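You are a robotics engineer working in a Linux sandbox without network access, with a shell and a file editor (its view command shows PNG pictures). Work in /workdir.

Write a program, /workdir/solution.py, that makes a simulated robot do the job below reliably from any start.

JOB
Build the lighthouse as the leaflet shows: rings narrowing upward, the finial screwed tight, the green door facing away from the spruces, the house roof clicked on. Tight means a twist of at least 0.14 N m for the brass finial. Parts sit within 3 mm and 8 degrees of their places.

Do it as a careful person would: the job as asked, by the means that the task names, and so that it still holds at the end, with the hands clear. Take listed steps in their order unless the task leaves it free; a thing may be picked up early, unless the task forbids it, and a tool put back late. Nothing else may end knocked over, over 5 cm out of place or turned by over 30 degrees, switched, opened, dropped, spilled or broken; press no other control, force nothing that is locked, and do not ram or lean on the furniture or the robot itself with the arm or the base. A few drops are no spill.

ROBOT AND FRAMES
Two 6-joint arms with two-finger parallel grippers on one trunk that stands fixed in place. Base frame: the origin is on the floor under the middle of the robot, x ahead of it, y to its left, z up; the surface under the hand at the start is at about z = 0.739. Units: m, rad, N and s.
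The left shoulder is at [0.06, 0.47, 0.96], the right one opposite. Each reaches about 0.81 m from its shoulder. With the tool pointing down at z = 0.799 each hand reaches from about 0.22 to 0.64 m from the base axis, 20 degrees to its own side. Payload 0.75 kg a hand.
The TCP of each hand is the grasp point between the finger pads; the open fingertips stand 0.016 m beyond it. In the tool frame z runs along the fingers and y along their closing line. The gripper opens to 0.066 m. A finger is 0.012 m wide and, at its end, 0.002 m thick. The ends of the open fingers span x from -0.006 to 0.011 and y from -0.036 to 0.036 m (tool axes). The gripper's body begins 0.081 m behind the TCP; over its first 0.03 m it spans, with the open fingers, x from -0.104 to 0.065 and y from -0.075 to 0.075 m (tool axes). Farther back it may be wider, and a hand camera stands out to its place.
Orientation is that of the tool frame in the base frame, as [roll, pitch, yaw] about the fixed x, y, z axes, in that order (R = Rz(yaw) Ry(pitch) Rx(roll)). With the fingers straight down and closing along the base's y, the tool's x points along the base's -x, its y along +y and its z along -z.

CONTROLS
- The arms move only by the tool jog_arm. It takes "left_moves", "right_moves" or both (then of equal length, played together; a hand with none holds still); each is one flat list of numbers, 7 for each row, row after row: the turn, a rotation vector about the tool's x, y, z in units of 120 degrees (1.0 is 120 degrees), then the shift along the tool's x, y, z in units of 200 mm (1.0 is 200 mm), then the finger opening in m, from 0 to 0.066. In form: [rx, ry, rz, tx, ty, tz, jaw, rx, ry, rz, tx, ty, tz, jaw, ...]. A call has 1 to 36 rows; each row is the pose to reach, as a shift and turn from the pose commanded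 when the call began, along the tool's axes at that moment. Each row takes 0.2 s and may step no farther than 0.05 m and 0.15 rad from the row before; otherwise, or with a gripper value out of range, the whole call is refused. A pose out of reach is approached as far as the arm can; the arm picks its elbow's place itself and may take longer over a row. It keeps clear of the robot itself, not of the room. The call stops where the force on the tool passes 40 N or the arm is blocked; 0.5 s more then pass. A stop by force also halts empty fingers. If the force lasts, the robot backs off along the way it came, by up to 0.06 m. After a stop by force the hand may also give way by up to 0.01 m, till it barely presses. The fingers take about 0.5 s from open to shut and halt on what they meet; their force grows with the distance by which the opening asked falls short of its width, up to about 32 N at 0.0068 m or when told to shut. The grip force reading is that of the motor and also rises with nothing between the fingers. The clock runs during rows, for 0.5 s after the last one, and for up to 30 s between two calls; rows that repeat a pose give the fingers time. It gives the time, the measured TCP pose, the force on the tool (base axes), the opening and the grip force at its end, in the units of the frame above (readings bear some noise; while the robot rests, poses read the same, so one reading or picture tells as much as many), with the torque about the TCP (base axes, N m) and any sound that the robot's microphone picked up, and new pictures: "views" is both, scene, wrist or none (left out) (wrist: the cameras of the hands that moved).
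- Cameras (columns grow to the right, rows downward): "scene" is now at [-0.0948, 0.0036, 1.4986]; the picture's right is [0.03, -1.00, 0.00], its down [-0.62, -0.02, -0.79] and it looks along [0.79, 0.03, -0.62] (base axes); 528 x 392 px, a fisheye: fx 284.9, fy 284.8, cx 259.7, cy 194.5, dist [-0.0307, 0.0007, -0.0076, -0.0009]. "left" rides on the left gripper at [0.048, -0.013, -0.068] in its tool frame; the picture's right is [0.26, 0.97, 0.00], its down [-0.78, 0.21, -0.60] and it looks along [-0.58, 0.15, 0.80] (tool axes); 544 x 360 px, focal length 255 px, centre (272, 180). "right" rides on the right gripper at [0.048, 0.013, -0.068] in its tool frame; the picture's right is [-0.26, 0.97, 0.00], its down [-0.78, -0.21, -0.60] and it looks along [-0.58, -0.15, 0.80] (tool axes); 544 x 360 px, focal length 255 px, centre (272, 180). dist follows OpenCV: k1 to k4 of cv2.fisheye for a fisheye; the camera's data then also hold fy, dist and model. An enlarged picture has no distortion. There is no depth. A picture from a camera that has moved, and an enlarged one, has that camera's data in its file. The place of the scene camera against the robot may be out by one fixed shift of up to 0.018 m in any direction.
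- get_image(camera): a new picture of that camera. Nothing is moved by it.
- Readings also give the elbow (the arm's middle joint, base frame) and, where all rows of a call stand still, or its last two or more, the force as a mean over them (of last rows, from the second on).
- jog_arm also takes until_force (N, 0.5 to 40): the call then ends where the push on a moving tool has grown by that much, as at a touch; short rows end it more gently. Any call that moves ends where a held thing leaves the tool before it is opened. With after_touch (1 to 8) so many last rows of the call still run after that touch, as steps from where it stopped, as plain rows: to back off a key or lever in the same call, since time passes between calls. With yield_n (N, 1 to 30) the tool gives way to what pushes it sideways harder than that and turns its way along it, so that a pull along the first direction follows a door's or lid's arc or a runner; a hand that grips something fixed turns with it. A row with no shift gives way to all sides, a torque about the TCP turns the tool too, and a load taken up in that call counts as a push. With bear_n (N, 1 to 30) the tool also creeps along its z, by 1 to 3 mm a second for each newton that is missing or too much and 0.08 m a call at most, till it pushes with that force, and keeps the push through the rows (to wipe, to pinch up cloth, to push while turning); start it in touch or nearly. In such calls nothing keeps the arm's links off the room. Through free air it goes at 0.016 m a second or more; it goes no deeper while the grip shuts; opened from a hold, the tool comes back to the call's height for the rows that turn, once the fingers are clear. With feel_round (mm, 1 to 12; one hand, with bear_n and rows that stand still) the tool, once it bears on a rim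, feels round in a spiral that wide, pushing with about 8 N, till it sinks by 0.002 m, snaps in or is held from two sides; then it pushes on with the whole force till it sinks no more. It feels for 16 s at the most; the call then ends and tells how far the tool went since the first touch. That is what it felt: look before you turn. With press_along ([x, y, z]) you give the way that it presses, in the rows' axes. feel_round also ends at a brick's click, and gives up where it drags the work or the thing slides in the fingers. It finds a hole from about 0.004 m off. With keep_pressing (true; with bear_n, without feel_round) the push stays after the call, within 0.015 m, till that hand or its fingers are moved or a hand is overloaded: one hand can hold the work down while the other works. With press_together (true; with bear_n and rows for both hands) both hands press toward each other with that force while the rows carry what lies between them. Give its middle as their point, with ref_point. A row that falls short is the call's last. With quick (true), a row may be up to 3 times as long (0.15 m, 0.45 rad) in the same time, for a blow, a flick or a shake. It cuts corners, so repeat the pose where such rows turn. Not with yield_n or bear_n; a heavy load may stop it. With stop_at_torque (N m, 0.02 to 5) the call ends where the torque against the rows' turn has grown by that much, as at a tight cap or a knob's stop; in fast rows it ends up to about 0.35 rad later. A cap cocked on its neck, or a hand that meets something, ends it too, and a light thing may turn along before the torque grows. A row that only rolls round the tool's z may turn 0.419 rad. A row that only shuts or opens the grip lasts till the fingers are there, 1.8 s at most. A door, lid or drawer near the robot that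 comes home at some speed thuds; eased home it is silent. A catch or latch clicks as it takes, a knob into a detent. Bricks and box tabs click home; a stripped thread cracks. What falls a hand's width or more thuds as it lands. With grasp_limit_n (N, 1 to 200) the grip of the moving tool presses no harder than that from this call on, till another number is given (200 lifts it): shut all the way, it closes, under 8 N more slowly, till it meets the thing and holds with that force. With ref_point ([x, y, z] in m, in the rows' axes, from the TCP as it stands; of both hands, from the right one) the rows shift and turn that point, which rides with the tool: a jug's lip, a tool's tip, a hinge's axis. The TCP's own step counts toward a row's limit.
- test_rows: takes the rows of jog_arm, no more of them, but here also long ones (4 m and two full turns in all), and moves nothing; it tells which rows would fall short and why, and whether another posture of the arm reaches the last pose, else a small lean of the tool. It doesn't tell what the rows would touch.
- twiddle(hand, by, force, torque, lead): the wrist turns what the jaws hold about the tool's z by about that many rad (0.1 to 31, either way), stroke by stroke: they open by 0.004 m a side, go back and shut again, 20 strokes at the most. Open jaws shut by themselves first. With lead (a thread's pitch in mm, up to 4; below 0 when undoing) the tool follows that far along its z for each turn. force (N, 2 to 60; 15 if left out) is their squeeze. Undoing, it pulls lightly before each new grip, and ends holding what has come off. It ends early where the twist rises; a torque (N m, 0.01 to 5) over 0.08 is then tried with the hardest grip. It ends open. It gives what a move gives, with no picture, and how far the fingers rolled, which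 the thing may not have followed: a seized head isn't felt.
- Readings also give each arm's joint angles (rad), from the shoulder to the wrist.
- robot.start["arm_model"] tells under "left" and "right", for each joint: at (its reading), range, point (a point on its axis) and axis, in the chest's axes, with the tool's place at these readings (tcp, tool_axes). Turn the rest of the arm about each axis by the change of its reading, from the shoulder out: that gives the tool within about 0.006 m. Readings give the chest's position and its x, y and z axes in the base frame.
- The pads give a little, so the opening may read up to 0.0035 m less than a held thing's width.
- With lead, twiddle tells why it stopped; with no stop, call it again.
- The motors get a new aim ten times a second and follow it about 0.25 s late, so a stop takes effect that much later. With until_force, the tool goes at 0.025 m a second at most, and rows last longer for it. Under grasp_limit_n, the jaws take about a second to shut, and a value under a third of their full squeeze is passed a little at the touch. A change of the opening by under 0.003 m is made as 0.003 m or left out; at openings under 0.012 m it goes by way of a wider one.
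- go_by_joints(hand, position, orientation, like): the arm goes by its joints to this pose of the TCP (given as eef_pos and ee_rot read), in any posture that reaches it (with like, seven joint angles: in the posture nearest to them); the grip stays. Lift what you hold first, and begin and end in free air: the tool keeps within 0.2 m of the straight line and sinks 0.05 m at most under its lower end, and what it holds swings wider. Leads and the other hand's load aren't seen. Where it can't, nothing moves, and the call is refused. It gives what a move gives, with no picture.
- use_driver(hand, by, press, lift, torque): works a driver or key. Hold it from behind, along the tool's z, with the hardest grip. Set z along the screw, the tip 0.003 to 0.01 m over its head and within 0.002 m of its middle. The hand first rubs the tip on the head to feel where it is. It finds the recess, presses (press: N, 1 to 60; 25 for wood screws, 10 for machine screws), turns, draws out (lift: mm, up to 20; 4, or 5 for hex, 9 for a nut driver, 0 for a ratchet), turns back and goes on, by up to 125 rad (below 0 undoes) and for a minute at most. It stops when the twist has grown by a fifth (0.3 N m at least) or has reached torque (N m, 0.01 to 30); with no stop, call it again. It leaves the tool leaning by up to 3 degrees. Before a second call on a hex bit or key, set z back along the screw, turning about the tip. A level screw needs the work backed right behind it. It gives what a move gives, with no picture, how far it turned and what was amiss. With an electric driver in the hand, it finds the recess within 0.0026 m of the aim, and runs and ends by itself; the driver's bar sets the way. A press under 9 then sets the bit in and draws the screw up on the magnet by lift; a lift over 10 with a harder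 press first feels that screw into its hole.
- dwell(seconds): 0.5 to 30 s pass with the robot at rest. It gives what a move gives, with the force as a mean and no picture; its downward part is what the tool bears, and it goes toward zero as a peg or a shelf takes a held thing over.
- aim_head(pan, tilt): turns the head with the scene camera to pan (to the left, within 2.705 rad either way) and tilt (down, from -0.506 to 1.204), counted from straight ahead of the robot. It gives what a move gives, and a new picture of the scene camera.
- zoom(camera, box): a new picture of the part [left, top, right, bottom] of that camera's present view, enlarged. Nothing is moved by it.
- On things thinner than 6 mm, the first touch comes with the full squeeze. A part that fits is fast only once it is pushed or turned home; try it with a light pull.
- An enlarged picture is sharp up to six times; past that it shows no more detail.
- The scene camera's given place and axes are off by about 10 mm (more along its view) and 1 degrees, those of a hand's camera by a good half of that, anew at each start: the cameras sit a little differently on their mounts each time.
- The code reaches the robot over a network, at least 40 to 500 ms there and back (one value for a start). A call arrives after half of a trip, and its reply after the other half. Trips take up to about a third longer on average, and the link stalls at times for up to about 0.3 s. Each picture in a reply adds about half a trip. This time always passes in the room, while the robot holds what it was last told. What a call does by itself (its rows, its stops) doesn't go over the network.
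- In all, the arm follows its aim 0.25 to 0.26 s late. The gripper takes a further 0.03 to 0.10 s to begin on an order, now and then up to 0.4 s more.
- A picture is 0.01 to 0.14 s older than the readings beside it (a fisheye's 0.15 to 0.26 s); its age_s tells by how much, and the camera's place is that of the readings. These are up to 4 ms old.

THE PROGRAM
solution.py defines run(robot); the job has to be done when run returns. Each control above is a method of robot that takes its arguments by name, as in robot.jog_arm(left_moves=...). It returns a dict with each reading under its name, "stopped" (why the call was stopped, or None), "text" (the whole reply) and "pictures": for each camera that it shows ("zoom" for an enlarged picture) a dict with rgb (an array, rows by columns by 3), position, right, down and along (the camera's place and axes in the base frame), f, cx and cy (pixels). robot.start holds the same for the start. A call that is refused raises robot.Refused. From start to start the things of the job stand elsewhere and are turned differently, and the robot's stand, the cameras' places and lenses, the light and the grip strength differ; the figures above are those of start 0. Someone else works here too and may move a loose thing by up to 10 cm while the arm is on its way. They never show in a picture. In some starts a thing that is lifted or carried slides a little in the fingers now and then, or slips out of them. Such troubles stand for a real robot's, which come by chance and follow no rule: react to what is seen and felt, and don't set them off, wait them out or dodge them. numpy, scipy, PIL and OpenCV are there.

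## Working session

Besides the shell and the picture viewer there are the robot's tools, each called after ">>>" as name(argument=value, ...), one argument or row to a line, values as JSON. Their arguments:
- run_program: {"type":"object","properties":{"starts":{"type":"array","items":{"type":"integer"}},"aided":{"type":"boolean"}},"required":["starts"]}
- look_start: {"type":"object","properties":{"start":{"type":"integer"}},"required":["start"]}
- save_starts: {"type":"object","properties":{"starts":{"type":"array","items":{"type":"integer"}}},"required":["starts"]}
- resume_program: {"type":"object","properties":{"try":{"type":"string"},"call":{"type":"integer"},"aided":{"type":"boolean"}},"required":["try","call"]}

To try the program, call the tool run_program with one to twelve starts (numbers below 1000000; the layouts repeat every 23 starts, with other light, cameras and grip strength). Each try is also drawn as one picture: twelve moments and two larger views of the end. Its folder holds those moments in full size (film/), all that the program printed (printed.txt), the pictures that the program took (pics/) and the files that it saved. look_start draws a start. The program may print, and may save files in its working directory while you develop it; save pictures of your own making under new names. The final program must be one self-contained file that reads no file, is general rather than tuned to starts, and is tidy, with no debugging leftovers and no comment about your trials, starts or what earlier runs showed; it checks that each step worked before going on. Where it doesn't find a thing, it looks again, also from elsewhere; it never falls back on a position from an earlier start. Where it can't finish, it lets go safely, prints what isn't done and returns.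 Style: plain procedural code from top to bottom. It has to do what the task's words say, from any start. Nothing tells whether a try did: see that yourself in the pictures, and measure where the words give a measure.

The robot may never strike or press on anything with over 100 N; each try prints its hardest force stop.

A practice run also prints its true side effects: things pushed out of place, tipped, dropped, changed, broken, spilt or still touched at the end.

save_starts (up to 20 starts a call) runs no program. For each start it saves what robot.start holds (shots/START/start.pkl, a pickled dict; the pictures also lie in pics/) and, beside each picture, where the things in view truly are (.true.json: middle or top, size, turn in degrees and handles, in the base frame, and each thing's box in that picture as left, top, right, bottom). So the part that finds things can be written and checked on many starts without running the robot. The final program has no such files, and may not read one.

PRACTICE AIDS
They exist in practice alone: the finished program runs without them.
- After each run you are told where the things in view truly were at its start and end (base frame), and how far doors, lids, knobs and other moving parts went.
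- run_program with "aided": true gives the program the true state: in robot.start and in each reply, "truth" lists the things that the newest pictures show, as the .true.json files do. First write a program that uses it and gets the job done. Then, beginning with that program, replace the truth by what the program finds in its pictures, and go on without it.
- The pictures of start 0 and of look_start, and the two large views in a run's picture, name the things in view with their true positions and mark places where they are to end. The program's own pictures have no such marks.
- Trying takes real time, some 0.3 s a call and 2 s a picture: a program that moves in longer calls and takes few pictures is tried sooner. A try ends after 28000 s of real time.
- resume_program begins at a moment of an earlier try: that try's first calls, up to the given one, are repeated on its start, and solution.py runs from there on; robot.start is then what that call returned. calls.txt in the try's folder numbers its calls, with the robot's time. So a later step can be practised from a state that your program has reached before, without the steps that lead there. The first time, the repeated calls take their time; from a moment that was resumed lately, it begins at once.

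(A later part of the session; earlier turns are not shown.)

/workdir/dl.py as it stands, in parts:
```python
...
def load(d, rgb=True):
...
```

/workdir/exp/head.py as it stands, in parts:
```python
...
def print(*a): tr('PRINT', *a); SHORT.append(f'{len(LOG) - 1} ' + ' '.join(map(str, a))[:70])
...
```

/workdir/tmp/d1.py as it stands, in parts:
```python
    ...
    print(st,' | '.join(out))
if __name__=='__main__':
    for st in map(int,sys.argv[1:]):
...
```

```bash
cd /workdir && cat src/25_colour.py src/30_fit.py src/52_parts.py
```

```text
# ---------------------------------------------------------------- colours

# For each paint, the ranges of log(red/green), log(blue/green) and log(brightness/128).
PAINT = np.float32([ranges for _, ranges in sorted({
    RED: [(0.62, 2.6), (-1.5, 0.15), (-1.1, 0.9)],
    GREEN: [(-2.6, -0.65), (-1.0, -0.38), (-0.8, 0.8)],
    BRASS: [(0.03, 0.42), (-3.0, -0.5), (-1.1, 0.6)],
    AMBER: [(0.03, 0.42), (-3.4, -0.3), (-0.3, 0.9)],
    BRICK: [(0.3, 0.68), (-1.2, -0.23), (-1.0, 0.6)],
    WOOD: [(0.05, 0.35), (-0.9, -0.18), (-1.0, 0.6)],
    BARK: [(0.25, 0.75), (-1.0, -0.2), (-1.4, 0.1)],
    WHITE: [(-0.07, 0.05), (-0.07, 0.04), (-0.25, 0.9)],
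    GREY: [(-0.11, 0.0), (-0.01, 0.08), (-0.9, 0.45)],
    BLACK: [(-0.15, 0.06), (-0.06, 0.09), (-3.0, -0.15)],
    STONE: [(0.0, 0.1), (-0.11, -0.02), (0.1, 0.8)],
    SHADE: [(-0.12, 0.2), (-0.2, 0.12), (-1.3, 0.0)],
    MAT: [(-0.45, -0.19), (-0.24, -0.05), (-0.4, 0.5)],
    DARK: [(-1.2, 0.6), (-0.6, 0.7), (-3.0, -0.55)],
    WIRE: [(-1.2, 0.6), (-0.6, 0.7), (-3.0, -0.3)],
}.items())])
STONE_COLOUR = np.array([205, 195, 182])


def tone(rgb):
    r, g, b = np.moveaxis(np.log(rgb + np.float32(8)), -1, 0)
    return r - g, b - g, np.maximum(np.maximum(r, g), b) - np.float32(np.log(136))


def likeness(tones, paint):
    """From 0 to 1, how well tones go with a paint."""
    red, blue, light = (np.maximum(np.maximum(PAINT[paint, k, 0] - t, t - PAINT[paint, k, 1]), 0) for k, t in enumerate(tones))
    d = (red ** 2 + blue ** 2) / (0.03 + 0.02 * np.exp(-1.5 * tones[2])) ** 2 + (light / 0.2) ** 2
    return 1 / (1 + d * np.sqrt(d))


def prepare(picture, gain=1):
    """A picture made ready for fitting, with the camera's pose as the robot gives it."""
    u, _, v = np.linalg.svd(np.column_stack([picture['right'], picture['down'], picture['along']]))
    return dict(rgb=cv2.GaussianBlur(picture['rgb'] * np.float32(gain) * np.ones(3, np.float32), (0, 0), 0.6), f=picture['f'],
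                centre=np.array([picture['cx'], picture['cy']]) - 0.5, given=pose(u @ v, picture['position']))


# ---------------------------------------------------------------- fitting shapes to pictures


def pixels(pic, points):
    """Columns and rows of points given in the camera's frame."""
    return points[..., :2] / np.maximum(points[..., 2:], 1e-4) * pic['f'] + pic['centre']


def inside(pic, uv, margin=2):
    h, w = pic['rgb'].shape[:2]
    return (uv[..., 0] > margin) & (uv[..., 1] > margin) & (uv[..., 0] < w - 1 - margin) & (uv[..., 1] < h - 1 - margin)


def sample(image, uv):
    uv = np.ascontiguousarray(uv, np.float32)
    return cv2.remap(image, uv, None, cv2.INTER_LINEAR, borderMode=cv2.BORDER_REPLICATE)


def cross(a, b):
    return a[..., [1, 2, 0]] * b[..., [2, 0, 1]] - a[..., [2, 0, 1]] * b[..., [1, 2, 0]]


def hidden(points, mesh, T):
    """Which points (camera frame) have some thickness of the mesh at T in front of them."""
    V = apply(T, mesh['V'])
    flat, spots = V[:, :2] / np.maximum(V[:, 2:], 1e-4), points[:, :2] / points[:, 2:]
    near = ((spots >= flat.min(0)) & (spots <= flat.max(0))).all(1) & (points[:, 2] > V[:, 2].min())
    if not near.any():
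        return near
    corners = flat[mesh['F']]
    A = V[mesh['F'][((corners.max(1) >= spots[near].min(0)) & (corners.min(1) <= spots[near].max(0))).all(1)]]
    planes = cross(A, np.roll(A, -1, axis=1))
    volume = (planes[:, 0] * A[:, 2]).sum(1)
    p = points[near] + 1e-7 * np.array([0.7, 1.3, 0])
    s = [(planes[:, k] * np.sign(volume)[:, None]) @ p.T for k in range(3)]
    face, point = np.nonzero((s[0] > 0) & (s[1] > 0) & (s[2] > 0))
    share = np.abs(volume[face]) / (s[0][face, point] + s[1][face, point] + s[2][face, point])
    depth = np.bincount(point, -np.sign(volume[face]) * np.maximum(1 - share, 0), len(p)) * norm(p, axis=1)
    near[near] = depth > 0.4 * MM
    return near


def outline(pic, mesh, T, others=(), count=250):
    """Points along the visible contours and creases of a mesh, with their normals in the picture."""
    V = apply(T, mesh['V'])
    facing = -(unit(mesh['N'] @ T[:3, :3].T) * unit(V[mesh['F'][:, 0]])).sum(1)[mesh['sides']]
    contour = facing.prod(1) < 0
    ids = np.flatnonzero((contour | (mesh['sharp'] & (facing.min(1) > 0.1))) & (V[mesh['edges'], 2].min(1) > 0.01))
    ends = pixels(pic, V[mesh['edges'][ids]])
    run = np.concatenate([[0], np.cumsum(norm(ends[:, 1] - ends[:, 0], axis=1))])
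    at = np.arange(0.7, run[-1], max(2.0, run[-1] / 5000))
    k = np.searchsorted(run, at) - 1
    t = (at - run[k]) / (run[k + 1] - run[k])
    shown = np.flatnonzero(inside(pic, ends[k, 0] + t[:, None] * (ends[k, 1] - ends[k, 0])))
    stride = len(shown) // (2 * count) + 1
    k, t = k[shown[::stride]], t[shown[::stride]]
    a, b = mesh['edges'][ids[k]].T
    t = t * V[a, 2] / (t * V[a, 2] + (1 - t) * V[b, 2])
    points = mesh['V'][a] + t[:, None] * (mesh['V'][b] - mesh['V'][a])
    wire = mesh['paint'][mesh['sides'][ids[k], 0]] == WIRE  # a wire has two contours, and does not show before its own part
    seen = ~hidden(apply(T, points) * (1 + wire[:, None]), mesh, T) & ~(wire & (np.arange(len(k)) % 2 > 0))
    whole = max(seen.sum(), 1) * len(at) / max(len(shown), 1)
    for other, U in others:
        seen[seen] = ~hidden(apply(T, points[seen]), other, U)
    k, t, points = k[seen], t[seen], points[seen]
    e = ids[k]
    front = facing[e].argmax(1)
    face, back = mesh['sides'][e, front], mesh['sides'][e, 1 - front]
    uv = pixels(pic, apply(T, points))
    normal = unit(ends[k, 1] - ends[k, 0]) @ [[0, 1], [-1, 0]]
    inward = pixels(pic, apply(T, points * 0.99 + 0.01 * mesh['V'][mesh['F'][face]].mean(1))) - uv
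    normal *= np.where((normal * inward).sum(1) > 0, -1, 1)[:, None]
    return dict(points=points, uv=uv, normal=normal, edge=e, t=t, inner=mesh['paint'][face],
                outer=np.where(contour[e], -1, mesh['paint'][back]), spacing=stride * max(2.0, run[-1] / 5000),
                pixel=np.abs(V[:, 2].mean()) / pic['f'], share=len(k) / max(whole, 1))


def edge_worth(line, before, after):
    """How well the colours on the two sides of edges go with an outline's paints."""
    inner, outer = line['inner'][:, None], line['outer'][:, None]
    beyond = likeness(tone(after), np.where(outer < 0, inner, outer))
    worth = (0.04 + 0.96 * likeness(tone(before), inner)) * np.where(outer < 0, 1 - 0.6 * beyond, 0.1 + 0.9 * beyond)
    return np.where(inner == WIRE, 1, worth)


def edge_strength(line, before, at, after):
    """The step in colour across edges, which counts more in the dark; for wires, how much darker they are than both sides."""
    dip, step, light = (v @ np.ones(3, np.float32) for v in (np.minimum(before, after) - at, (after - before) ** 2, before + after))
    return np.where(line['inner'][:, None] == WIRE, np.maximum(dip, 0), np.sqrt(step)) / np.minimum(0.25 + light / 800, 1)


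def find_edges(pic, line, reach):
    """For each outline point, the offsets and worths of the three likeliest edges along its normal."""
    steps = np.arange(-int(reach) - 2, int(reach) + 3)
    normal = line['normal'][:, None]
    rays, along = line['uv'][:, None] + steps[:, None] * normal, normal @ [[0, 1], [-1, 0]]
    span = np.where(line['inner'] == WIRE, max(2.0, 1.4 * MM / line['pixel']), 1)[:, None, None]
    colours = [sum(sample(pic['rgb'], rays + k * span * normal + j * along) for j in (-1, 0, 1)) / 3 for k in range(-2, 3)]
    strength = edge_strength(line, *colours[1:4])
    left, mid, right = strength[:, :-2], strength[:, 1:-1], strength[:, 2:]
    worth = (mid >= left) * (mid > right) * mid ** 2 / (mid ** 2 + 20 ** 2) * edge_worth(line, colours[0], colours[4])[:, 1:-1]
    offset = steps[1:-1] + np.clip((right - left) / np.maximum(4 * mid - 2 * left - 2 * right, 1e-6), -0.5, 0.5)
    best = np.argsort(-worth, axis=1)[:, :3]
    return np.take_along_axis(offset, best, 1), np.take_along_axis(worth, best, 1)


def match(sight, T, slack):
    """Distances (px) from the outline at T to the edges found, their weights, and their slopes against T."""
    pic, line = sight['pic'], sight['line']
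    P = apply(T, line['points'])
    gaps = sight['offset'] - ((pixels(pic, P) - line['uv']) * line['normal']).sum(1)[:, None]
    noise = np.hypot(0.5, 0.12 * MM * pic['f'] / P[:, 2])
    chance = sight['worth'] * np.exp(-0.5 * gaps ** 2 / (slack ** 2 + 2 * noise[:, None] ** 2))
    best = chance.argmax(1)
    gap, chance = gaps[np.arange(len(P)), best], chance.max(1)
    sight['hit'] = chance / (chance + 0.15) * 1.15
    sight['support'] = sight['hit'].mean()
    weight = sight['hit'] / noise ** 2 * min(1, 40 / len(P)) / (1 + 0.2 * slack ** 2)
    pull = np.column_stack([line['normal'], -(line['normal'] * P[:, :2]).sum(1) / P[:, 2]]) * pic['f'] / P[:, 2:]
    slope = pull[:, :, None] * np.column_stack([line['points'], np.ones(len(P))])[:, None]
    return gap, weight, slope.reshape(-1, 12)


def fit(sights, sigma, reaches=(10, 5, 3), x=None):
    """Corrections x, of prior spread sigma, that lay meshes on the edges in their pictures.

    A sight holds pic, mesh, place (x -> pose in the camera's frame) and what may hide the mesh;
    it is given the support that its outline finds. Returns x and its covariance.
    """
    sigma = np.asarray(sigma, float)
    x = np.zeros(len(sigma)) if x is None else np.array(x, float)
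    for reach in reaches:
        live = []
        for s in sights:
            T = s['place'](x)
            s['line'], s['support'] = outline(s['pic'], s['mesh'], T, s.get('others', ()), s.get('count', 250)), 0.0
            s['hit'] = np.zeros(len(s['line']['uv']))
            if len(s['hit']) >= 8:
                s['offset'], s['worth'] = find_edges(s['pic'], s['line'], reach * s.get('wider', 1))
                s['moves'] = np.zeros((12, len(x)))
                for k in s.get('free', range(len(x))):
                    s['moves'][:, k] = (s['place'](x + 1e-6 * (np.arange(len(x)) == k)) - T)[:3].ravel() / 1e-6
                live.append(s)
        for slack in (0.6 * reach, 0.4 * reach, 0.25 * reach, 0.2 * reach):
            H, g = np.diag(sigma ** -2), -x / sigma ** 2
            for s in live:
                gap, weight, slope = match(s, s['place'](x), slack * s.get('wider', 1))
                J = slope @ s['moves']
                H, g = H + J.T @ (J * weight[:, None]), g + J.T @ (gap * weight)
            x = x + np.linalg.solve(H, g)
    return x, inv(H)


def filling(pic, mesh, T, others):
    """How well, from 0 to 1, the colours on the visible faces of a mesh go with their paints, and the area of these."""
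    points, face = surface(mesh['V'], mesh['F'], 3.5 * MM)
    P = apply(T, points)
    area = -((mesh['N'][face] @ T[:3, :3].T) * unit(P)).sum(1) * (3.5 * MM) ** 2
    seen = (area > 0) & inside(pic, pixels(pic, P)) & (mesh['paint'][face] != WIRE)
    for other, U in [(mesh, T), *others]:
        seen[seen] = ~hidden(P[seen], other, U)
    if not seen.any():
        return 1.0, 0.0
    alike = likeness(tone(sample(pic['rgb'], pixels(pic, P[None, seen]))[0]), mesh['paint'][face[seen]])
    return np.average(alike, weights=area[seen]), area[seen].sum()


def slide(pic, mesh, T, reach, depth=0.0, others=(), cells=14):
    """The best score of an outline against edges of its paint, and T moved there, by up to reach across the view and depth along it."""
    line = outline(pic, mesh, T, others, 40)
    if len(line['uv']) < 8:
        return 0.0, T
    P = apply(T, line['points'])
    k = max(1, round(reach / line['pixel'] / cells))
    across, along = (np.arange(-int(r / cell), int(r / cell) + 1) * cell for r, cell in ((reach, k * line['pixel']), (depth, 2 * k * line['pixel'])))
    grid = np.stack(np.meshgrid(across, across, along), -1).reshape(-1, 3)
    moves = grid @ shortest_turn(Z, P.mean(0)).T
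    if k not in pic:
        pic[k] = cv2.resize(pic['rgb'], None, fx=1 / k, fy=1 / k, interpolation=cv2.INTER_AREA)
    uv = (pixels(pic, P[:, None] + moves) + 0.5) / k - 0.5
    colours = [sample(pic[k], uv + side * line['normal'][:, None]) for side in (-1.2, 0, 1.2)]
    step = edge_strength(line, *colours) ** 2
    score = (step / (step + 30 ** 2) * edge_worth(line, colours[0], colours[2])).mean(0)
    score *= 1 - 0.1 * ((grid / [reach, reach, depth + MM]) ** 2).sum(1)
    return score.max(), shifted(T, moves[score.argmax()])


# ---------------------------------------------------------------- finding the parts


def slabs(w):
    """Pose, outline and height of the ledge and the mats."""
    return [(w.ledge, LEDGE_RIM, DECK * MM), *((T, PAD_RIM, MAT_THICKNESS * MM) for T in w.mats)]


def outside(rim, points):
    """How far points lie outside an outline."""
    return (points[:, :2] @ rim[:, :2].T + rim[:, 2]).max(1)


def grounded(w, part, T, eye):
    """The poses on the line of sight from eye through T at which a part can rest, by how little they cut into things."""
    ray = apply(T, part.middle) - eye
    foot = apply(T, part.shell)[:, 2].min() - w.table
    sinks = {0, part.socket} if T[2, 2] > 0.9 and part.name in PEGGED else {0}
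    options = []
    for on, sink in [(None, 0), *itertools.product(range(3), sinks)]:
        level = 0 if on is None else slabs(w)[on][2] * w.size - sink
        U = shifted(T, ray * (level - foot) / ray[2])
        cut = 0
        for k, (slab, rim, top) in enumerate(slabs(w)):
            points = apply(inv(slab) @ U, part.middle[None] if k == on else part.shell)
            beyond = outside(rim, points)
            cut = max(cut, beyond[0] if k == on else np.minimum(-beyond, top - points[:, 2]).max())
        options.append((cut, U))
    goal = goal_of(w, part)
    U = shifted(T, ray * ((goal[:2, 3] - eye[:2]) @ ray[:2] / (ray[:2] @ ray[:2]) - 1))
    if norm(apply(U, part.middle)[:2] - goal[:2, 3]) < 0.6 * part.radius and -0.02 < (U - goal)[2, 3] < entry(w, part) + 0.02:
        options += [(0, shifted(U, ray * (height - (U - goal)[2, 3]) / ray[2])) for height in {0, part.socket, max((U - goal)[2, 3], 0)}]
    options.sort(key=lambda option: option[0])
    return [U for cut, U in options if cut < options[0][0] + 4 * MM]


def screens(w, pic, part, T):
    """What may hide a part near T in a picture, with poses in the camera's frame."""
    eye, C = pic['camera'][:3, 3], inv(pic['camera'])
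    ray = unit(apply(T, part.middle) - eye)
    near = [(other.mesh, other.T) for other in w.parts if other is not part and other.T is not None
            and norm(np.cross(apply(other.T, other.middle) - eye, ray)) < 0.07]
    return [*pic.get('screens', []), *((mesh, C @ U) for mesh, U in [(LEDGE, w.ledge), *((PAD, mat) for mat in w.mats), *near])]


def fit_part(w, part, pics, T, tilt, height, reaches=(8, 5, 3)):
    """Fits a part to pictures, of which the last is trusted most; tilt and height tell how far these may be off."""
    def moved(x):
        return nudged(T @ pose(p=part.middle), x) @ pose(p=-part.middle)

    sights = [dict(pic=pic, mesh=part.mesh, others=screens(w, pic, part, T), count=120,
                   place=lambda x, C=inv(pic['camera']), earlier=pic is not pics[-1]: C @ shifted(moved(x), earlier * x[6:]))
              for pic in pics]
    x = fit(sights, [6 * MM, 6 * MM, height, tilt, tilt, 0.2] + [2 * MM] * 3, reaches)[0]
    score = 0.8 * part.radius * (T[2, 2] > 0.8)
    for s in sights:
        line, (alike, area) = s['line'], filling(s['pic'], part.mesh, s['place'](x), s['others'])
        score += (s['hit'] - 0.55).sum() * line['spacing'] * line['pixel'] + (alike - 0.9) * area / (5 * MM)
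        support = s['support'] * min(1, 3 * line['share']) * min(1, alike / 0.7)
    return SimpleNamespace(T=moved(x), support=support, score=score, sights=sights)


def lookalikes(part, T):
    """T and the poses in which the part has nearly the same outline."""
    turns = CUBE_TURNS if len(part.turns) == 1 else [about(0, 0), about(0, np.pi)]
    return [T @ pose(R, part.middle - R @ part.middle) for R in turns]


def levelled(part, T):
    """T turned onto the nearest face of the part."""
    down = -T[2, :3]
    faces = np.array([-Z, *part.faces]) @ about(2, part.round * np.arctan2(down[1], down[0])).T
    return T @ pose(shortest_turn(faces[np.argmax(faces @ down)], down), part.middle) @ pose(p=-part.middle)


def slid(w, part, pic, T):
    """T moved a little along the table, to where it goes best with a picture."""
    U = pic['camera'] @ slide(pic, part.mesh, inv(pic['camera']) @ T, 7 * MM, 0, screens(w, pic, part, T), 8)[1]
    return on_ray(U, pic['camera'], T[2, 3])


def refine(w, part, pics, T):
    """The resting pose near T that explains the pictures best; flat on a face, unless it clearly leans."""
    eye = pics[0]['camera'][:3, 3]
    free = best_of(fit_part(w, part, pics, V, 0.15, MM) for U in grounded(w, part, T, eye) for V in (U, slid(w, part, pics[-1], U)))
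    free = best_of(fit_part(w, part, pics, V, 0.15, MM) for U in lookalikes(part, free.T) for V in grounded(w, part, U, eye))
    flat = best_of(fit_part(w, part, pics, V, 1e-4, 0.7 * MM) for U in grounded(w, part, levelled(part, free.T), eye)
                   for V in (U, slid(w, part, pics[-1], U)))
    return flat if flat.support > free.support - 0.04 and flat.score > 0.8 * free.score else free


def attitudes(part, effort):
    """Turns to try for a part: upright; then on each of its faces; then any."""
    any_way = [about(2, spin) @ about(1, tilt) @ Z for tilt in np.arange(20, 180, 20) * DEG
               for spin in ([0] if part.round else np.arange(0, 360 / len(part.turns), 45) * DEG)]
    for down in ([-Z], [face for face in part.faces if face[2] > -0.99], any_way)[effort]:
        count = int(1 + 19 * abs(down[0])) if part.round else (24, 24, 16)[effort]
        for heading in np.arange(count if effort or part.round else count // len(part.turns)) * 2 * np.pi / count:
            yield about(2, heading) @ shortest_turn(down, -Z)


def explained(w, pic):
    """The pixels that show the fingers or known parts, and the paints of the ledge and the leaflet."""
    C = inv(pic['camera'])
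    canvas = np.full(pic['rgb'].shape[:2], 255, np.uint8)
    for mesh, T in [*pic.get('screens', []), *((part.mesh, C @ part.T) for part in w.parts if part.T is not None)]:
        paint_map(pic, mesh, T, canvas)
    return canvas != 255, paint_map(pic, LEDGE, C @ w.ledge, paint_map(pic, leaflet_mesh(*w.leaflet), C))


def seeds(w, pic, paint, known, count):
    """Points over the table where a picture shows patches of a paint that nothing known explains."""
    if paint == WIRE:
        shown = np.minimum(cv2.morphologyEx(pic['tone'][2], cv2.MORPH_BLACKHAT, np.ones((7, 7))), 0.6) * 3
    else:
        shown = likeness(pic['tone'], paint) * (1 - (known[1] == STONE) * likeness(pic['tone'], STONE))
    taken = cv2.dilate(np.uint8(known[0] | (known[1] == (SHADE if paint >= WHITE else BRASS))), np.ones((5, 5)))
    shown, points = top_view({**pic, 'rgb': np.pad((shown * (1 - taken))[3:-3, 3:-3], 3)}, w.table + 0.025)
    blob = (cv2.GaussianBlur(shown, (0, 0), 4 if paint >= WHITE else 2.2) - cv2.GaussianBlur(shown, (0, 0), 16)) * w.tabletop
    out = []
    while len(out) < count and blob.max() > 0.08:
        out.append(points.reshape(-1, 3)[blob.argmax()])
        blob[norm(points - out[-1], axis=2) < 0.024] = 0
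    return out


def search(w, part, pic, seed, effort):
    """The likeliest poses of a part round a seed."""
    C, eye = inv(pic['camera']), pic['camera'][:3, 3]
    others = screens(w, pic, part, pose(p=seed))
    others = [other for other in others if hidden(apply(C, seed + 0.02 * np.array([X, -X, Y, -Y])), *other).any()]
    tries = sorted((slide(pic, part.blurred, C @ pose(R, seed - R @ part.middle), 0.01 + part.radius / 2, 0, others, 9)
                    for R in attitudes(part, effort)), key=lambda tried: -tried[0])
    return [fit_part(w, part, [pic], T, 0.2, 2 * MM, (10, 6, 4, 3)) for score, rough in tries[:4 + effort] if score > 0.2
            for T in grounded(w, part, pic['camera'] @ rough, eye)]


def is_new(pic, known, part, T):
    """Whether a fair share of a part at T lies outside the pixels that are known."""
    return sample(np.float32(known[0]), project(pic, apply(T, part.shell[None] * 0.8 + 0.2 * part.middle))).mean() < 0.6


def find_parts(w, pic, wanted=None):
    """Looks in a picture for the parts whose place is unknown, for a wanted one also round its goal; the clearest are taken first."""
    pic['tone'] = tone(pic['rgb'])
    offers = []
    for effort, enough in enumerate((0.8, 0.75, 0.55)):
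        missing = {part.name: part for part in w.parts if part.T is None}
        known = explained(w, pic)
        spots = {paint: seeds(w, pic, paint, known, 2 + 2 * sum(paint in part.paints for part in w.parts if part.T is None))
                 for paint in {paint for part in missing.values() for paint in part.paints}}
        offers += [(part.name, found) for part in missing.values() for paint in part.paints for seed in spots[paint]
                   for found in search(w, part, pic, seed, effort)]
        if wanted and wanted.T is None:
            offers += [(wanted.name, found) for height in (0, wanted.socket)
                       for found in search(w, wanted, pic, apply(goal_of(w, wanted), wanted.middle + height * Z), effort)]
        for name, found in sorted(offers, key=lambda offer: -offer[1].score):
            part = next((part for part in [wanted, *w.parts] if part and part.name == name and part.T is None), None)
            if part and found.support > enough - 0.1 and found.score > 0 and is_new(pic, known, part, found.T):
                found = refine(w, part, [pic], found.T)
                if found.support > enough and is_new(pic, known, part, found.T):
                    part.T, part.seen, part.found, part.effort = found.T, [pic], found, effort
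                    known = explained(w, pic)
```

```bash
cd /workdir && awk '$1>1070' runs/014_start0/trace.txt | grep -v -E '  on |  appr|inhand|seat |enter q| plan |red ring|grip 0.0[0-9]|\(8,\)' | grep -v -E 'inspect.* 0\.[0-4][0-9] tilt|sits False \[ ?[0-9]{3}' | cut -c1-130 | head -150
```

```text
1073 grip 0.0 () gap 45.9 off [0.2 0.1 0.8] F [ 2.1 -0.9  4.2]
1096 confirm False [0.29, 0.37]
1096 PRINT unconfirmed large white ring
1108 found large white ring [463.9  51.5 788.1] tilt 109 0.58
1108 sits False [  0.5  20.7 -15.9] [114.6  18.9 -55.5]
1110 PRINT large white ring: it is not where it was
1114 PRINT ledge moved 11.6
1126 found large white ring [679.    9.2 753.4] tilt 39 0.56
1126 PRINT large white ring: no grasp leads to its place
1127 PRINT large white ring: no grasp leads to its place
1128 PRINT large white ring: no grasp leads to its place
1129 PRINT large white ring: no grasp leads to its place
1130 PRINT large white ring: no grasp leads to its place
1131 PRINT large white ring: no grasp leads to its place
1132 PRINT NOT DONE large white ring
1134 inspect [-0.5 -0.3  2.1] [ 0.  -0.   0.3] 0.87 tilt 0
1140 grip 0.0 () gap 43.6 off [0.1 1.8 0.4] F [-4.   2.9  2. ]
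1162 confirm False [0.28, 0.34]
1174 found large white ring None
1174 sits False [-14.6  -0.6  -2.2] [ 0.   0.  38.4]
1176 inspect [ 11.2  -0.6 -16.7] [169.  -57.   -5.2] 0.73 tilt 176
1180 inspect [ 5.9  2.  -3.7] [ 1.4  4.5 10. ] 0.78 tilt 172
1186 grip 0.0 () gap 42.9 off [2.  0.6 1.3] F [-2.6  4.5  2.4]
1190    ~ jog_arm heard: thud, thud, thud
1192    ~ jog_arm stopped in row 7 (left hand): the force on the tool passed its limit at 50 N (the readings are from after the st
1196    ~ jog_arm heard: thud | stopped in row 4 (left hand): the force on the tool passed its limit at 149 N (the readings are fr
1196 PRINT left arm: stopped in row 4 (left hand): the force on the tool passed its limit at 149 N (the readings are from after th
1212 PRINT ledge moved 617.2
1224 found spruce [280.5 328.3 777.7] tilt 100 0.83
1224 found spruce [357.1 360.7 789.7] tilt 114 0.88
1224 found spruce [374.7 365.3 777.7] tilt 100 0.81
1224 found bell post [333.3 242.6 766.9] tilt 85 0.75
1224 found shed None
1224 found roof None
1224 found plinth [265.4 256.7 760.4] tilt 0 0.70
1224 found large white ring None
1224 found medium white ring [442.1 363.7 780.8] tilt 94 0.84
1224 found small white ring [505.5 246.9 755.6] tilt 0 0.95
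1224 found gallery [624.1 387.8 739.6] tilt 2 0.82
1224 found dome [671.1 238.8 755.2] tilt 0 0.97
1224 sits False [ 14.    9.7 -44.8] [  1.8  -0.6 -53.2]
1226 inspect [-13.8  -9.2  25.2] [167.7  38.4   1.6] 0.74 tilt 173
1228 inspect [ 0.2 -0.1  0.2] [ 1.1  4.2 -4.3] 0.82 tilt 173
1234 grip 0.0 () gap 43.2 off [ 0.  -0.2 -0.9] F [-1.6 -0.6  2.6]
1249 inspect [-7.1 -6.9  0.1] [  -2.4    4.2 -179.9] 0.96 tilt 94
1252 inspect [ 2.6  1.9 -0.1] [ 2.3  1.3 -0.1] 0.74 tilt 94
1258 grip 0.0 () gap 43.6 off [-0.3 -0.6 -0.4] F [-0.6 -0.1  1.7]
1264    ~ jog_arm stopped in row 3 (left hand): the force on the tool passed its limit at 56 N (the readings are from after the st
1264 PRINT left arm: stopped in row 3 (left hand): the force on the tool passed its limit at 56 N (the readings are from after the
1287 PRINT ledge moved 58.0
1289 inspect [ 9.7 -5.  -0. ] [-2.9 -5.4  4.5] 0.95 tilt 94
1295 grip 0.0 () gap 42.9 off [-0.6  0.1  1.1] F [-3.2  2.   1.2]
1322 sits False [ -1.7  -0.2 -19.8] [ -0.5  -0.2 -47.8]
1322 confirm False [0.32, 0.95]
1334 found spruce [288.8 267.9 777.6] tilt 100 0.75
1334 found bell post [473.9  51.9 745.3] tilt 85 0.87
1334 found shed None
1334 found roof None
1334 found chimney None
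1334 found plinth [291.2 219.8 764.4] tilt 0 0.74
1334 found large white ring None
1334 sits False [ -2.1  -1.4 -18.5] [-141.8 -104.8    9. ]
1336 inspect [ 1.4  1.1 -1. ] [-4.6 -2.3 -9.2] 0.80 tilt 174
1342 grip 0.0 () gap 43.9 off [-0.4  0.1  1.2] F [-0.8  0.4  2.6]
1372 PRINT ledge moved 46.3
1384 found house None
1384 found shed None
1384 found roof None
1384 found chimney None
1384 found large white ring None
1384 found small white ring [521.1 245.4 755.6] tilt 0 0.95
1384 found gallery [634.  389.8 739.5] tilt 2 0.82
1384 found dome [686.6 242.9 755.1] tilt 0 0.97
1386 inspect [-0.1  0.2  0.3] [1.2 0.9 2.5] 0.71 tilt 139
1386 inspect [  3.3 -10.7   3.4] [-76.8 -33.1  24.9] 0.70 tilt 127
1386 inspect [-0.3 -5.1  3.4] [-0.5  0.8  2.4] 0.74 tilt 139
1386 inspect [  6.1 -25.3  20.2] [ 10.8 -71.9 -68.4] 0.66 tilt 109
1386 inspect [  6.1 -26.7  21.3] [  9.8 -72.7 -68.2] 0.68 tilt 110
1386 inspect [ 4.2 -7.8  3.1] [-67.7 -41.   30.2] 0.72 tilt 127
1386 inspect [  0.1  13.5 -11.2] [-0.4  4.2  8.8] 0.70 tilt 139
1386 inspect [ 7.2 -6.9  5. ] [  4.4 -69.7 -59.8] 0.68 tilt 119
1386 inspect [ 7.7 13.  -9.9] [  4.2 -70.4 -55. ] 0.70 tilt 117
1386 inspect [-0.2 -3.2  1.2] [-2.4  1.8  1.4] 0.72 tilt 140
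1386 inspect [  0.1  13.  -10.8] [-0.6 -0.   5.4] 0.71 tilt 138
1386 inspect [-1.  -1.2 -0.9] [-12.3  14.9   2.4] 0.70 tilt 138
1386 inspect [-4.5  2.3  2.2] [-154.1  -39.5  -19.6] 0.61 tilt 48
1386 inspect [ 3.7  0.2 -4. ] [-63.5 -39.   10.6] 0.66 tilt 144
1386 inspect [-0.3 -2.8  2.1] [ -88.7   72.1 -137.5] 0.73 tilt 140
1386 inspect [ 0.3  3.9 -1.2] [10.7 -8.8  1.2] 0.67 tilt 144
1386 inspect [-2.5  5.6 -1.3] [ 4.2 14.1  5.2] 0.71 tilt 141
1386 inspect [-0.4 12.6 -9.8] [-3.8 14.9  8.1] 0.71 tilt 138
1386 inspect [-0.6 -0.4 -0.8] [-10.6  15.7  -0.7] 0.72 tilt 137
1386 inspect [ -2.9 -12.   11.8] [-139.2   67.8  -48. ] 0.61 tilt 51
1386 inspect [5.1 0.7 1.8] [-2.3 13.6  2.7] 0.74 tilt 99
1386 inspect [  0.7  17.8 -13.5] [-3.4 13.9  8.1] 0.73 tilt 138
1386 inspect [ 0.3 -2.9  0.4] [  6.2  -3.4 -20.2] 0.69 tilt 0
1386 inspect [  5.  -14.4  12.5] [  7.5 -76.8 -61.7] 0.68 tilt 114
1386 inspect [-12.7  -3.9  12. ] [-103.8   21.3   61.8] 0.52 tilt 108
1386 inspect [7.8 1.  1.9] [-0.8 12.3  0.9] 0.78 tilt 100
1386 inspect [-2.1 -0.6  0.7] [  64.4 -156.7  -55.5] 0.61 tilt 108
1386 found house [812.  157.6 779.2] tilt 108 0.61
1386 found shed [601.5 357.8 783.9] tilt 114 0.68
1386 found roof None
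1386 found chimney None
1386 found large white ring [870.5 181.1 763.5] tilt 100 0.78
1388 inspect [-0.8 -0.7  3.5] [ 0.6 -1.   4.1] 0.92 tilt 0
1388 found roof None
1388 found chimney None
1395 ===== medium white ring 3380s
1397 inspect [ 15.3   9.8 -19.4] [-3.7  1.1  0.7] 0.93 tilt 94
1403 grip 0.0 () gap 40.3 off [-1.5  0.1  0.3] F [-1.9  0.3  1.6]
1442 confirm False [0.12, 0.06]
1442 PRINT unconfirmed medium white ring
1454 found shed None
1454 found roof None
1454 found chimney None
1454 found medium white ring None
1456 inspect [ 0.5 -1.1  3.5] [  8.  -10.8  -6.3] 0.61 tilt 18
1456 inspect [-0.8 -0.3  0.8] [0.2 0.  0.2] 0.62 tilt 101
1456 found shed [348.5  24.8 744.2] tilt 18 0.61
1456 found roof None
1456 found chimney None
1456 found medium white ring [800.  163.1 762.3] tilt 101 0.62
1458 PRINT medium white ring: no grasp leads to its place
1459 PRINT medium white ring: no grasp leads to its place
1460 PRINT medium white ring: no grasp leads to its place
1461 PRINT medium white ring: no grasp leads to its place
1462 PRINT medium white ring: no grasp leads to its place
1463 PRINT medium white ring: no grasp leads to its place
1464 PRINT medium white ring: no grasp leads to its place
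1465 PRINT NOT DONE medium white ring
1482 found shed None
1482 found roof None
1482 found chimney None
1482 found medium white ring None
1499 found shed None
1499 found roof None
1499 found chimney None
1499 found medium white ring None
1516 found shed None
1516 found roof None
1516 found chimney None
1516 found medium white ring None
1533 found shed None
1533 found roof None
1533 found chimney None
1533 found medium white ring None
1550 found shed None
1550 found roof None
1550 found chimney None
```

```bash
cd /workdir && cat ims.py pics.py lg.py | head -70; awk '$1>=259 && $1<=283' runs/014_start0/trace.txt | cut -c1-150; sed -n 275,286p runs/014_start0/calls.txt | cut -c1-150; ls runs/014_start0/pics | wc -l;  ls runs/014_start0/pics | head -3
```

```text
import sys,pickle,cv2,numpy as np,glob
# ims.py RUN from to [filter] : overlays of fits between calls
I=pickle.load(open(glob.glob(f'/workdir/runs/*{sys.argv[1]}/ims.pkl')[-1],'rb')); a,b=int(sys.argv[2]),int(sys.argv[3])
ims=[cv2.imdecode(j,1)[...,::-1] for n,t,j in I if a<=n<=b and (len(sys.argv)<5 or any(f in t for f in sys.argv[4:]))][:48]; cols=min(8,len(ims))
ims+=[ims[0]*0]*(-len(ims)%cols); cv2.imwrite('/workdir/tmp/a.png',np.vstack([np.hstack(ims[i:i+cols]) for i in range(0,len(ims),cols)]))
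import sys,glob,os,cv2,numpy as np
# pics.py RUN cols width idx...   (idx: slice a:b or ints into the run's picture list)
fs=sorted(glob.glob(f'/workdir/runs/{sys.argv[1]}/pics/*.png'),key=lambda f:int(os.path.basename(f).split('_')[0])); cols,W=int(sys.argv[2]),int(sys.argv[3]); sel=[]
for a in sys.argv[4:]: sel+= fs[slice(*[int(x) if x else None for x in a.split(':')])] if ':' in a else [fs[int(a)]]
H=W*360//544; ims=[]
for f in sel:
    im=cv2.imread(f); k=min(W/im.shape[1],H/im.shape[0]); im=cv2.resize(im,(int(im.shape[1]*k),int(im.shape[0]*k)),interpolation=cv2.INTER_AREA); c=np.zeros((H,W,3),np.uint8); c[:im.shape[0],:im.shape[1]]=im
    cv2.putText(c,f'{fs.index(f)} '+os.path.basename(f)[:-4],(3,14),0,.45,(0,255,255),1); ims.append(c)
ims+=[ims[0]*0]*(-len(ims)%cols); cv2.imwrite('/workdir/tmp/a.png',np.vstack([np.hstack(ims[i:i+cols]) for i in range(0,len(ims),cols)])); print(len(fs))
import pickle,sys
L=pickle.load(open(f'/workdir/runs/{sys.argv[1]}/log.pkl','rb')); pt=0
sel=[int(a) for a in sys.argv[2:]]
for i,(n,kw,r,dt) in enumerate(L):
    x=' | '.join(l for l in r['text'].split('\n') if not l.startswith(('time_s','left_','right_','left joints','right joints','chest','head pan','taken','stops so')) and 'times; it has' not in l)
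    if (x and not sel) or i in sel: print(i,n,{k:(len(v)//7 if 'moves' in k else v) for k,v in kw.items() if k!='press_along'},round(r.get('time_s',pt)-pt,1),x[:400])
    pt=r.get('time_s',pt)
259 grip 0.0 () gap 14.5 off [0.1 0.4 0.8] F [-3.3 -0.3  1. ]
260   on 15.0 [  44.2 -387.5    4.7] lag 1.1 F [ 2.5  0.6 -1.5]
263 inhand [ 0.2 -0.1 -1.6] [-0.1 -0.1  0. ] 0.73
263 seat [ 0.3 -0.9 -0.5] [ 0.1  0.  -0.1] [(148, 0.87)]
265 inhand [ 0.1  0.  -0.1] [-0.   0.1  0. ] 0.72
265 seat [-0.3 -0.1 -0.9] [-0.  -0.  -0.2] [(129, 0.78)]
265 enter q [0.89, 0.78, 1.21, 0.07, 1.05, -0.55] give 1.07
268   appr [-0.1  1.2  3.6] aim [0. 0.] rot [ 0.2 -0.   0.1] F [1.6 1.6 1.2]
269   on -2.7 [-0.3  0.7  0.1] lag 0.3 F [0.4 1.6 2. ]
270   on -2.7 [-0.1  0.7 -0. ] lag 2.8 F [-1.  -1.4  5.7]
271   on 0.0 [ 0.1 -1.1 -3.5] lag -0.7 F [ 0.1 -0.2  0.5]
272   on -5.3 [-0.1 -0.2 -7.8] lag 0.3 F [0.9 1.1 2. ]
273   on -5.3 [  0.1  -0.3 -10.2] lag 3.3 F [ 0.3 -1.4  4.4]
274   on -5.3 [  0.7   0.4 -10.3] lag 8.6 F [-3.6 -5.  11.6]
275   on 9.0 [-0.  -0.  -9.7] lag 0.2 F [ 0.9 -1.5 -2.5]
276 inhand [ 0.2 -0.   0.1] [-0.4  2.   0. ] 0.80
276 sits True [-0.  -0.2  1.6] [-1.8  0.8  0. ]
277 grip 0.026500000000000003 () gap 26.7 off [-0.1  0.7 -0.2] F [ 1.6  1.9 -1.6]
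283 confirm False [0.03, 0.04]
283 PRINT unconfirmed bell post
275 515.2 s jog_arm
276 515.5 s get_image
277 517.0 s jog_arm
278 519.8 s jog_arm
279 520.1 s get_image
280 526.4 s jog_arm
281 527.4 s go_by_joints
282 527.6 s zoom
283 528.1 s zoom
284 528.5 s zoom
285 529.0 s zoom
286 529.4 s zoom
2134
000_left.json
000_left.png
000_right.json
```

```bash
cd /workdir && cat > cp.py <<'E'
import sys,glob,os,cv2,numpy as np,pickle
# cp.py RUN cols width call|a:b[h] ... : raw pictures of these calls (h: hand cameras only) -> tmp/a.png
def files(run):
    d=glob.glob(f'/workdir/runs/*{run}')[-1]; L=pickle.load(open(d+'/log.pkl','rb')); out={}; n=0
    for i,(name,kw,r,dt) in enumerate(L):
        if r['pictures'] or i==0:
            fs=sorted(glob.glob(f'{d}/pics/{n:03d}_*.png')); n+=1
            if fs: out[i]=fs[0]
    return out,L
if __name__=='__main__':
    F,L=files(sys.argv[1]); cols,W=int(sys.argv[2]),int(sys.argv[3]); sel=[]
    for a in sys.argv[4:]:
        if ':' in a: lo,hi=map(int,a.rstrip('h').split(':')); sel+=[i for i in F if lo<=i<=hi and not (a[-1]=='h' and 'zoom' in F[i])]
        else: sel.append(int(a))
    H=W*360//544; ims=[]
    for i in sel:
        im=cv2.imread(F[i]); k=min(W/im.shape[1],H/im.shape[0]); im=cv2.resize(im,(int(im.shape[1]*k),int(im.shape[0]*k)),interpolation=cv2.INTER_AREA); c=np.zeros((H,W,3),np.uint8); c[:im.shape[0],:im.shape[1]]=im[:H,:W]
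        cv2.putText(c,f'{i} '+os.path.basename(F[i])[:-4],(3,14),0,.45,(0,255,255),1); ims.append(c)
    ims+=[ims[0]*0]*(-len(ims)%cols); cv2.imwrite('/workdir/tmp/a.png',np.vstack([np.hstack(ims[i:i+cols]) for i in range(0,len(ims),cols)]))
E
python3 cp.py 014_start0 3 544 265 276 279 372 375 473 631 943 1092
```

```text
Traceback (most recent call last):
  File "/workdir/cp.py", line 17, in <module>
    im=cv2.imread(F[i]); k=min(W/im.shape[1],H/im.shape[0]); im=cv2.resize(im,(int(im.shape[1]*k),int(im.shape[0]*k)),interpolation=cv2.INTER_AREA); c=np.zeros((H,W,3),np.uint8); c[:im.shape[0],:im.shape[1]]=im[:H,:W]
                  ~^^^
KeyError: 265
```

View /workdir/tmp/a.png

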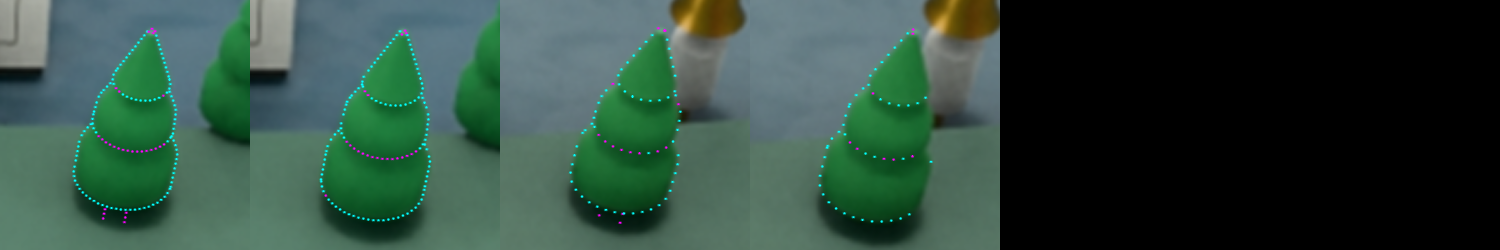

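```bash
cd /workdir && ls runs/014_start0/pics | sort -n | grep png | awk 'NR%60==1' | tr '\n' ' '; ls runs/014_start0/pics | sort -n | grep png | head -30 | tr '\n' ' '; python3 -c "
import pickle
L=pickle.load(open('runs/014_start0/log.pkl','rb'))
print(sum(1 for l in L if l[2]['pictures']), [(i,l[0],list(l[2]['pictures'])) for i,l in enumerate(L[:25])])"; cat runs/014_start0/pics/100_*.json
```

```text
000_left.png 147_zoom.png 321_right.png 567_right.png 843_right.png 1032_zoom.png 1105_zoom.png 1213_left.png 1354_zoom.png 1515_zoom.png 1588_zoom.png 1666_left.png 1792_zoom.png 1865_zoom.png 1963_zoom.png 2077_zoom.png 2168_zoom.png 2292_zoom.png 000_left.png 000_right.png 000_scene.png 007_scene.png 009_zoom.png 010_zoom.png 011_zoom.png 012_zoom.png 013_zoom.png 014_zoom.png 015_zoom.png 016_zoom.png 017_zoom.png 019_zoom.png 020_zoom.png 023_left.png 026_left.png 028_left.png 031_left.png 034_left.png 037_left.png 040_left.png 042_left.png 045_left.png 049_left.png 052_left.png 055_left.png 059_zoom.png 062_right.png 064_right.png 1065 [(0, 'start', ['scene', 'right', 'left']), (1, 'jog_arm', []), (2, 'go_by_joints', []), (3, 'jog_arm', []), (4, 'go_by_joints', []), (5, 'aim_head', ['scene']), (6, 'dwell', []), (7, 'zoom', ['zoom']), (8, 'zoom', ['zoom']), (9, 'zoom', ['zoom']), (10, 'zoom', ['zoom']), (11, 'zoom', ['zoom']), (12, 'zoom', ['zoom']), (13, 'zoom', ['zoom']), (14, 'zoom', ['zoom']), (15, 'zoom', ['zoom']), (16, 'zoom', ['zoom']), (17, 'zoom', ['zoom']), (18, 'jog_arm', []), (19, 'get_image', ['left']), (20, 'jog_arm', []), (21, 'get_image', ['left']), (22, 'jog_arm', []), (23, 'get_image', ['left']), (24, 'jog_arm', [])]
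{"position": [-0.1108, 0.0, 1.4741], "right": [0.0008, -1.0, 0.0], "down": [-0.7831, -0.0006, -0.6219], "along": [0.6219, 0.0005, -0.7831], "f": 1656.1, "cx": 701.4, "cy": 486.1, "age_s": 0.221}
```

```bash
cd /workdir && head -28 runs/014_start0/calls.txt; wc -l runs/014_start0/calls.txt; ls runs/014_start0/pics/*.png | wc -l
```

```text
1 5.0 s jog_arm
2 6.0 s go_by_joints
3 10.4 s jog_arm
4 11.4 s go_by_joints
5 12.8 s aim_head
6 14.7 s dwell
7 15.0 s zoom
8 15.4 s zoom
9 15.8 s zoom
10 16.2 s zoom
11 16.6 s zoom
12 17.0 s zoom
13 17.4 s zoom
14 17.8 s zoom
15 18.2 s zoom
16 18.6 s zoom
17 19.0 s zoom
18 26.6 s jog_arm
19 26.8 s get_image
20 33.9 s jog_arm
21 34.2 s get_image
22 36.5 s jog_arm
23 36.8 s get_image
24 41.7 s jog_arm
25 41.9 s get_image
26 47.9 s jog_arm
27 48.1 s get_image
28 53.0 s jog_arm
2278 runs/014_start0/calls.txt
1067
```

```bash
cd /workdir && python3 - <<'E'
s=open('cp.py').read()
a=s.index("    for i,(name"); b=s.index("    return out,L")
s=s[:a]+"""    fs={int(os.path.basename(f).split('_')[0]):f for f in glob.glob(d+'/pics/*.png')}; fs=[fs[k] for k in sorted(fs)]
    calls=[i for i,l in enumerate(L) if l[2]['pictures']]; out=dict(list(zip(calls[::-1],fs[::-1]))[::-1])
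"""+s[b:]
open('cp.py','w').write(s)
E
python3 cp.py 014_start0 3 544 265 276 279 372 375 473 631 943 1092
```

```text
Traceback (most recent call last):
  File "/workdir/cp.py", line 15, in <module>
    im=cv2.imread(F[i]); k=min(W/im.shape[1],H/im.shape[0]); im=cv2.resize(im,(int(im.shape[1]*k),int(im.shape[0]*k)),interpolation=cv2.INTER_AREA); c=np.zeros((H,W,3),np.uint8); c[:im.shape[0],:im.shape[1]]=im[:H,:W]
                  ~^^^
KeyError: 1092
```

View /workdir/tmp/a.png

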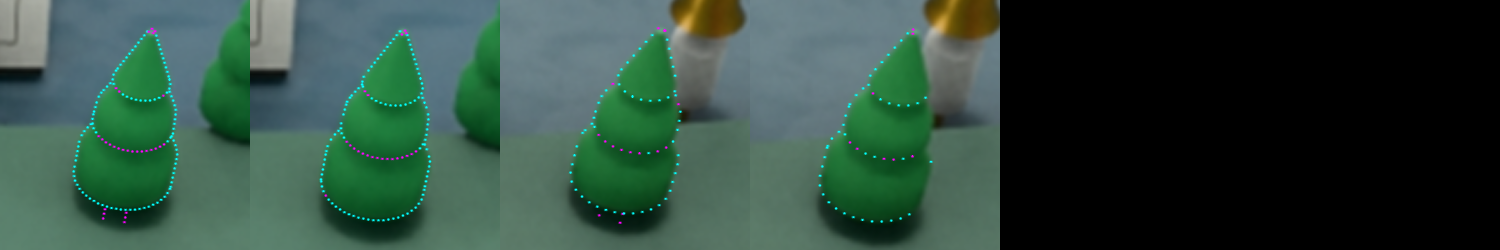

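```bash
cd /workdir && python3 cp.py 014_start0 3 544 265 276 279 372 375 473 631 943 1090:1096h
```

```text
(no output)
```

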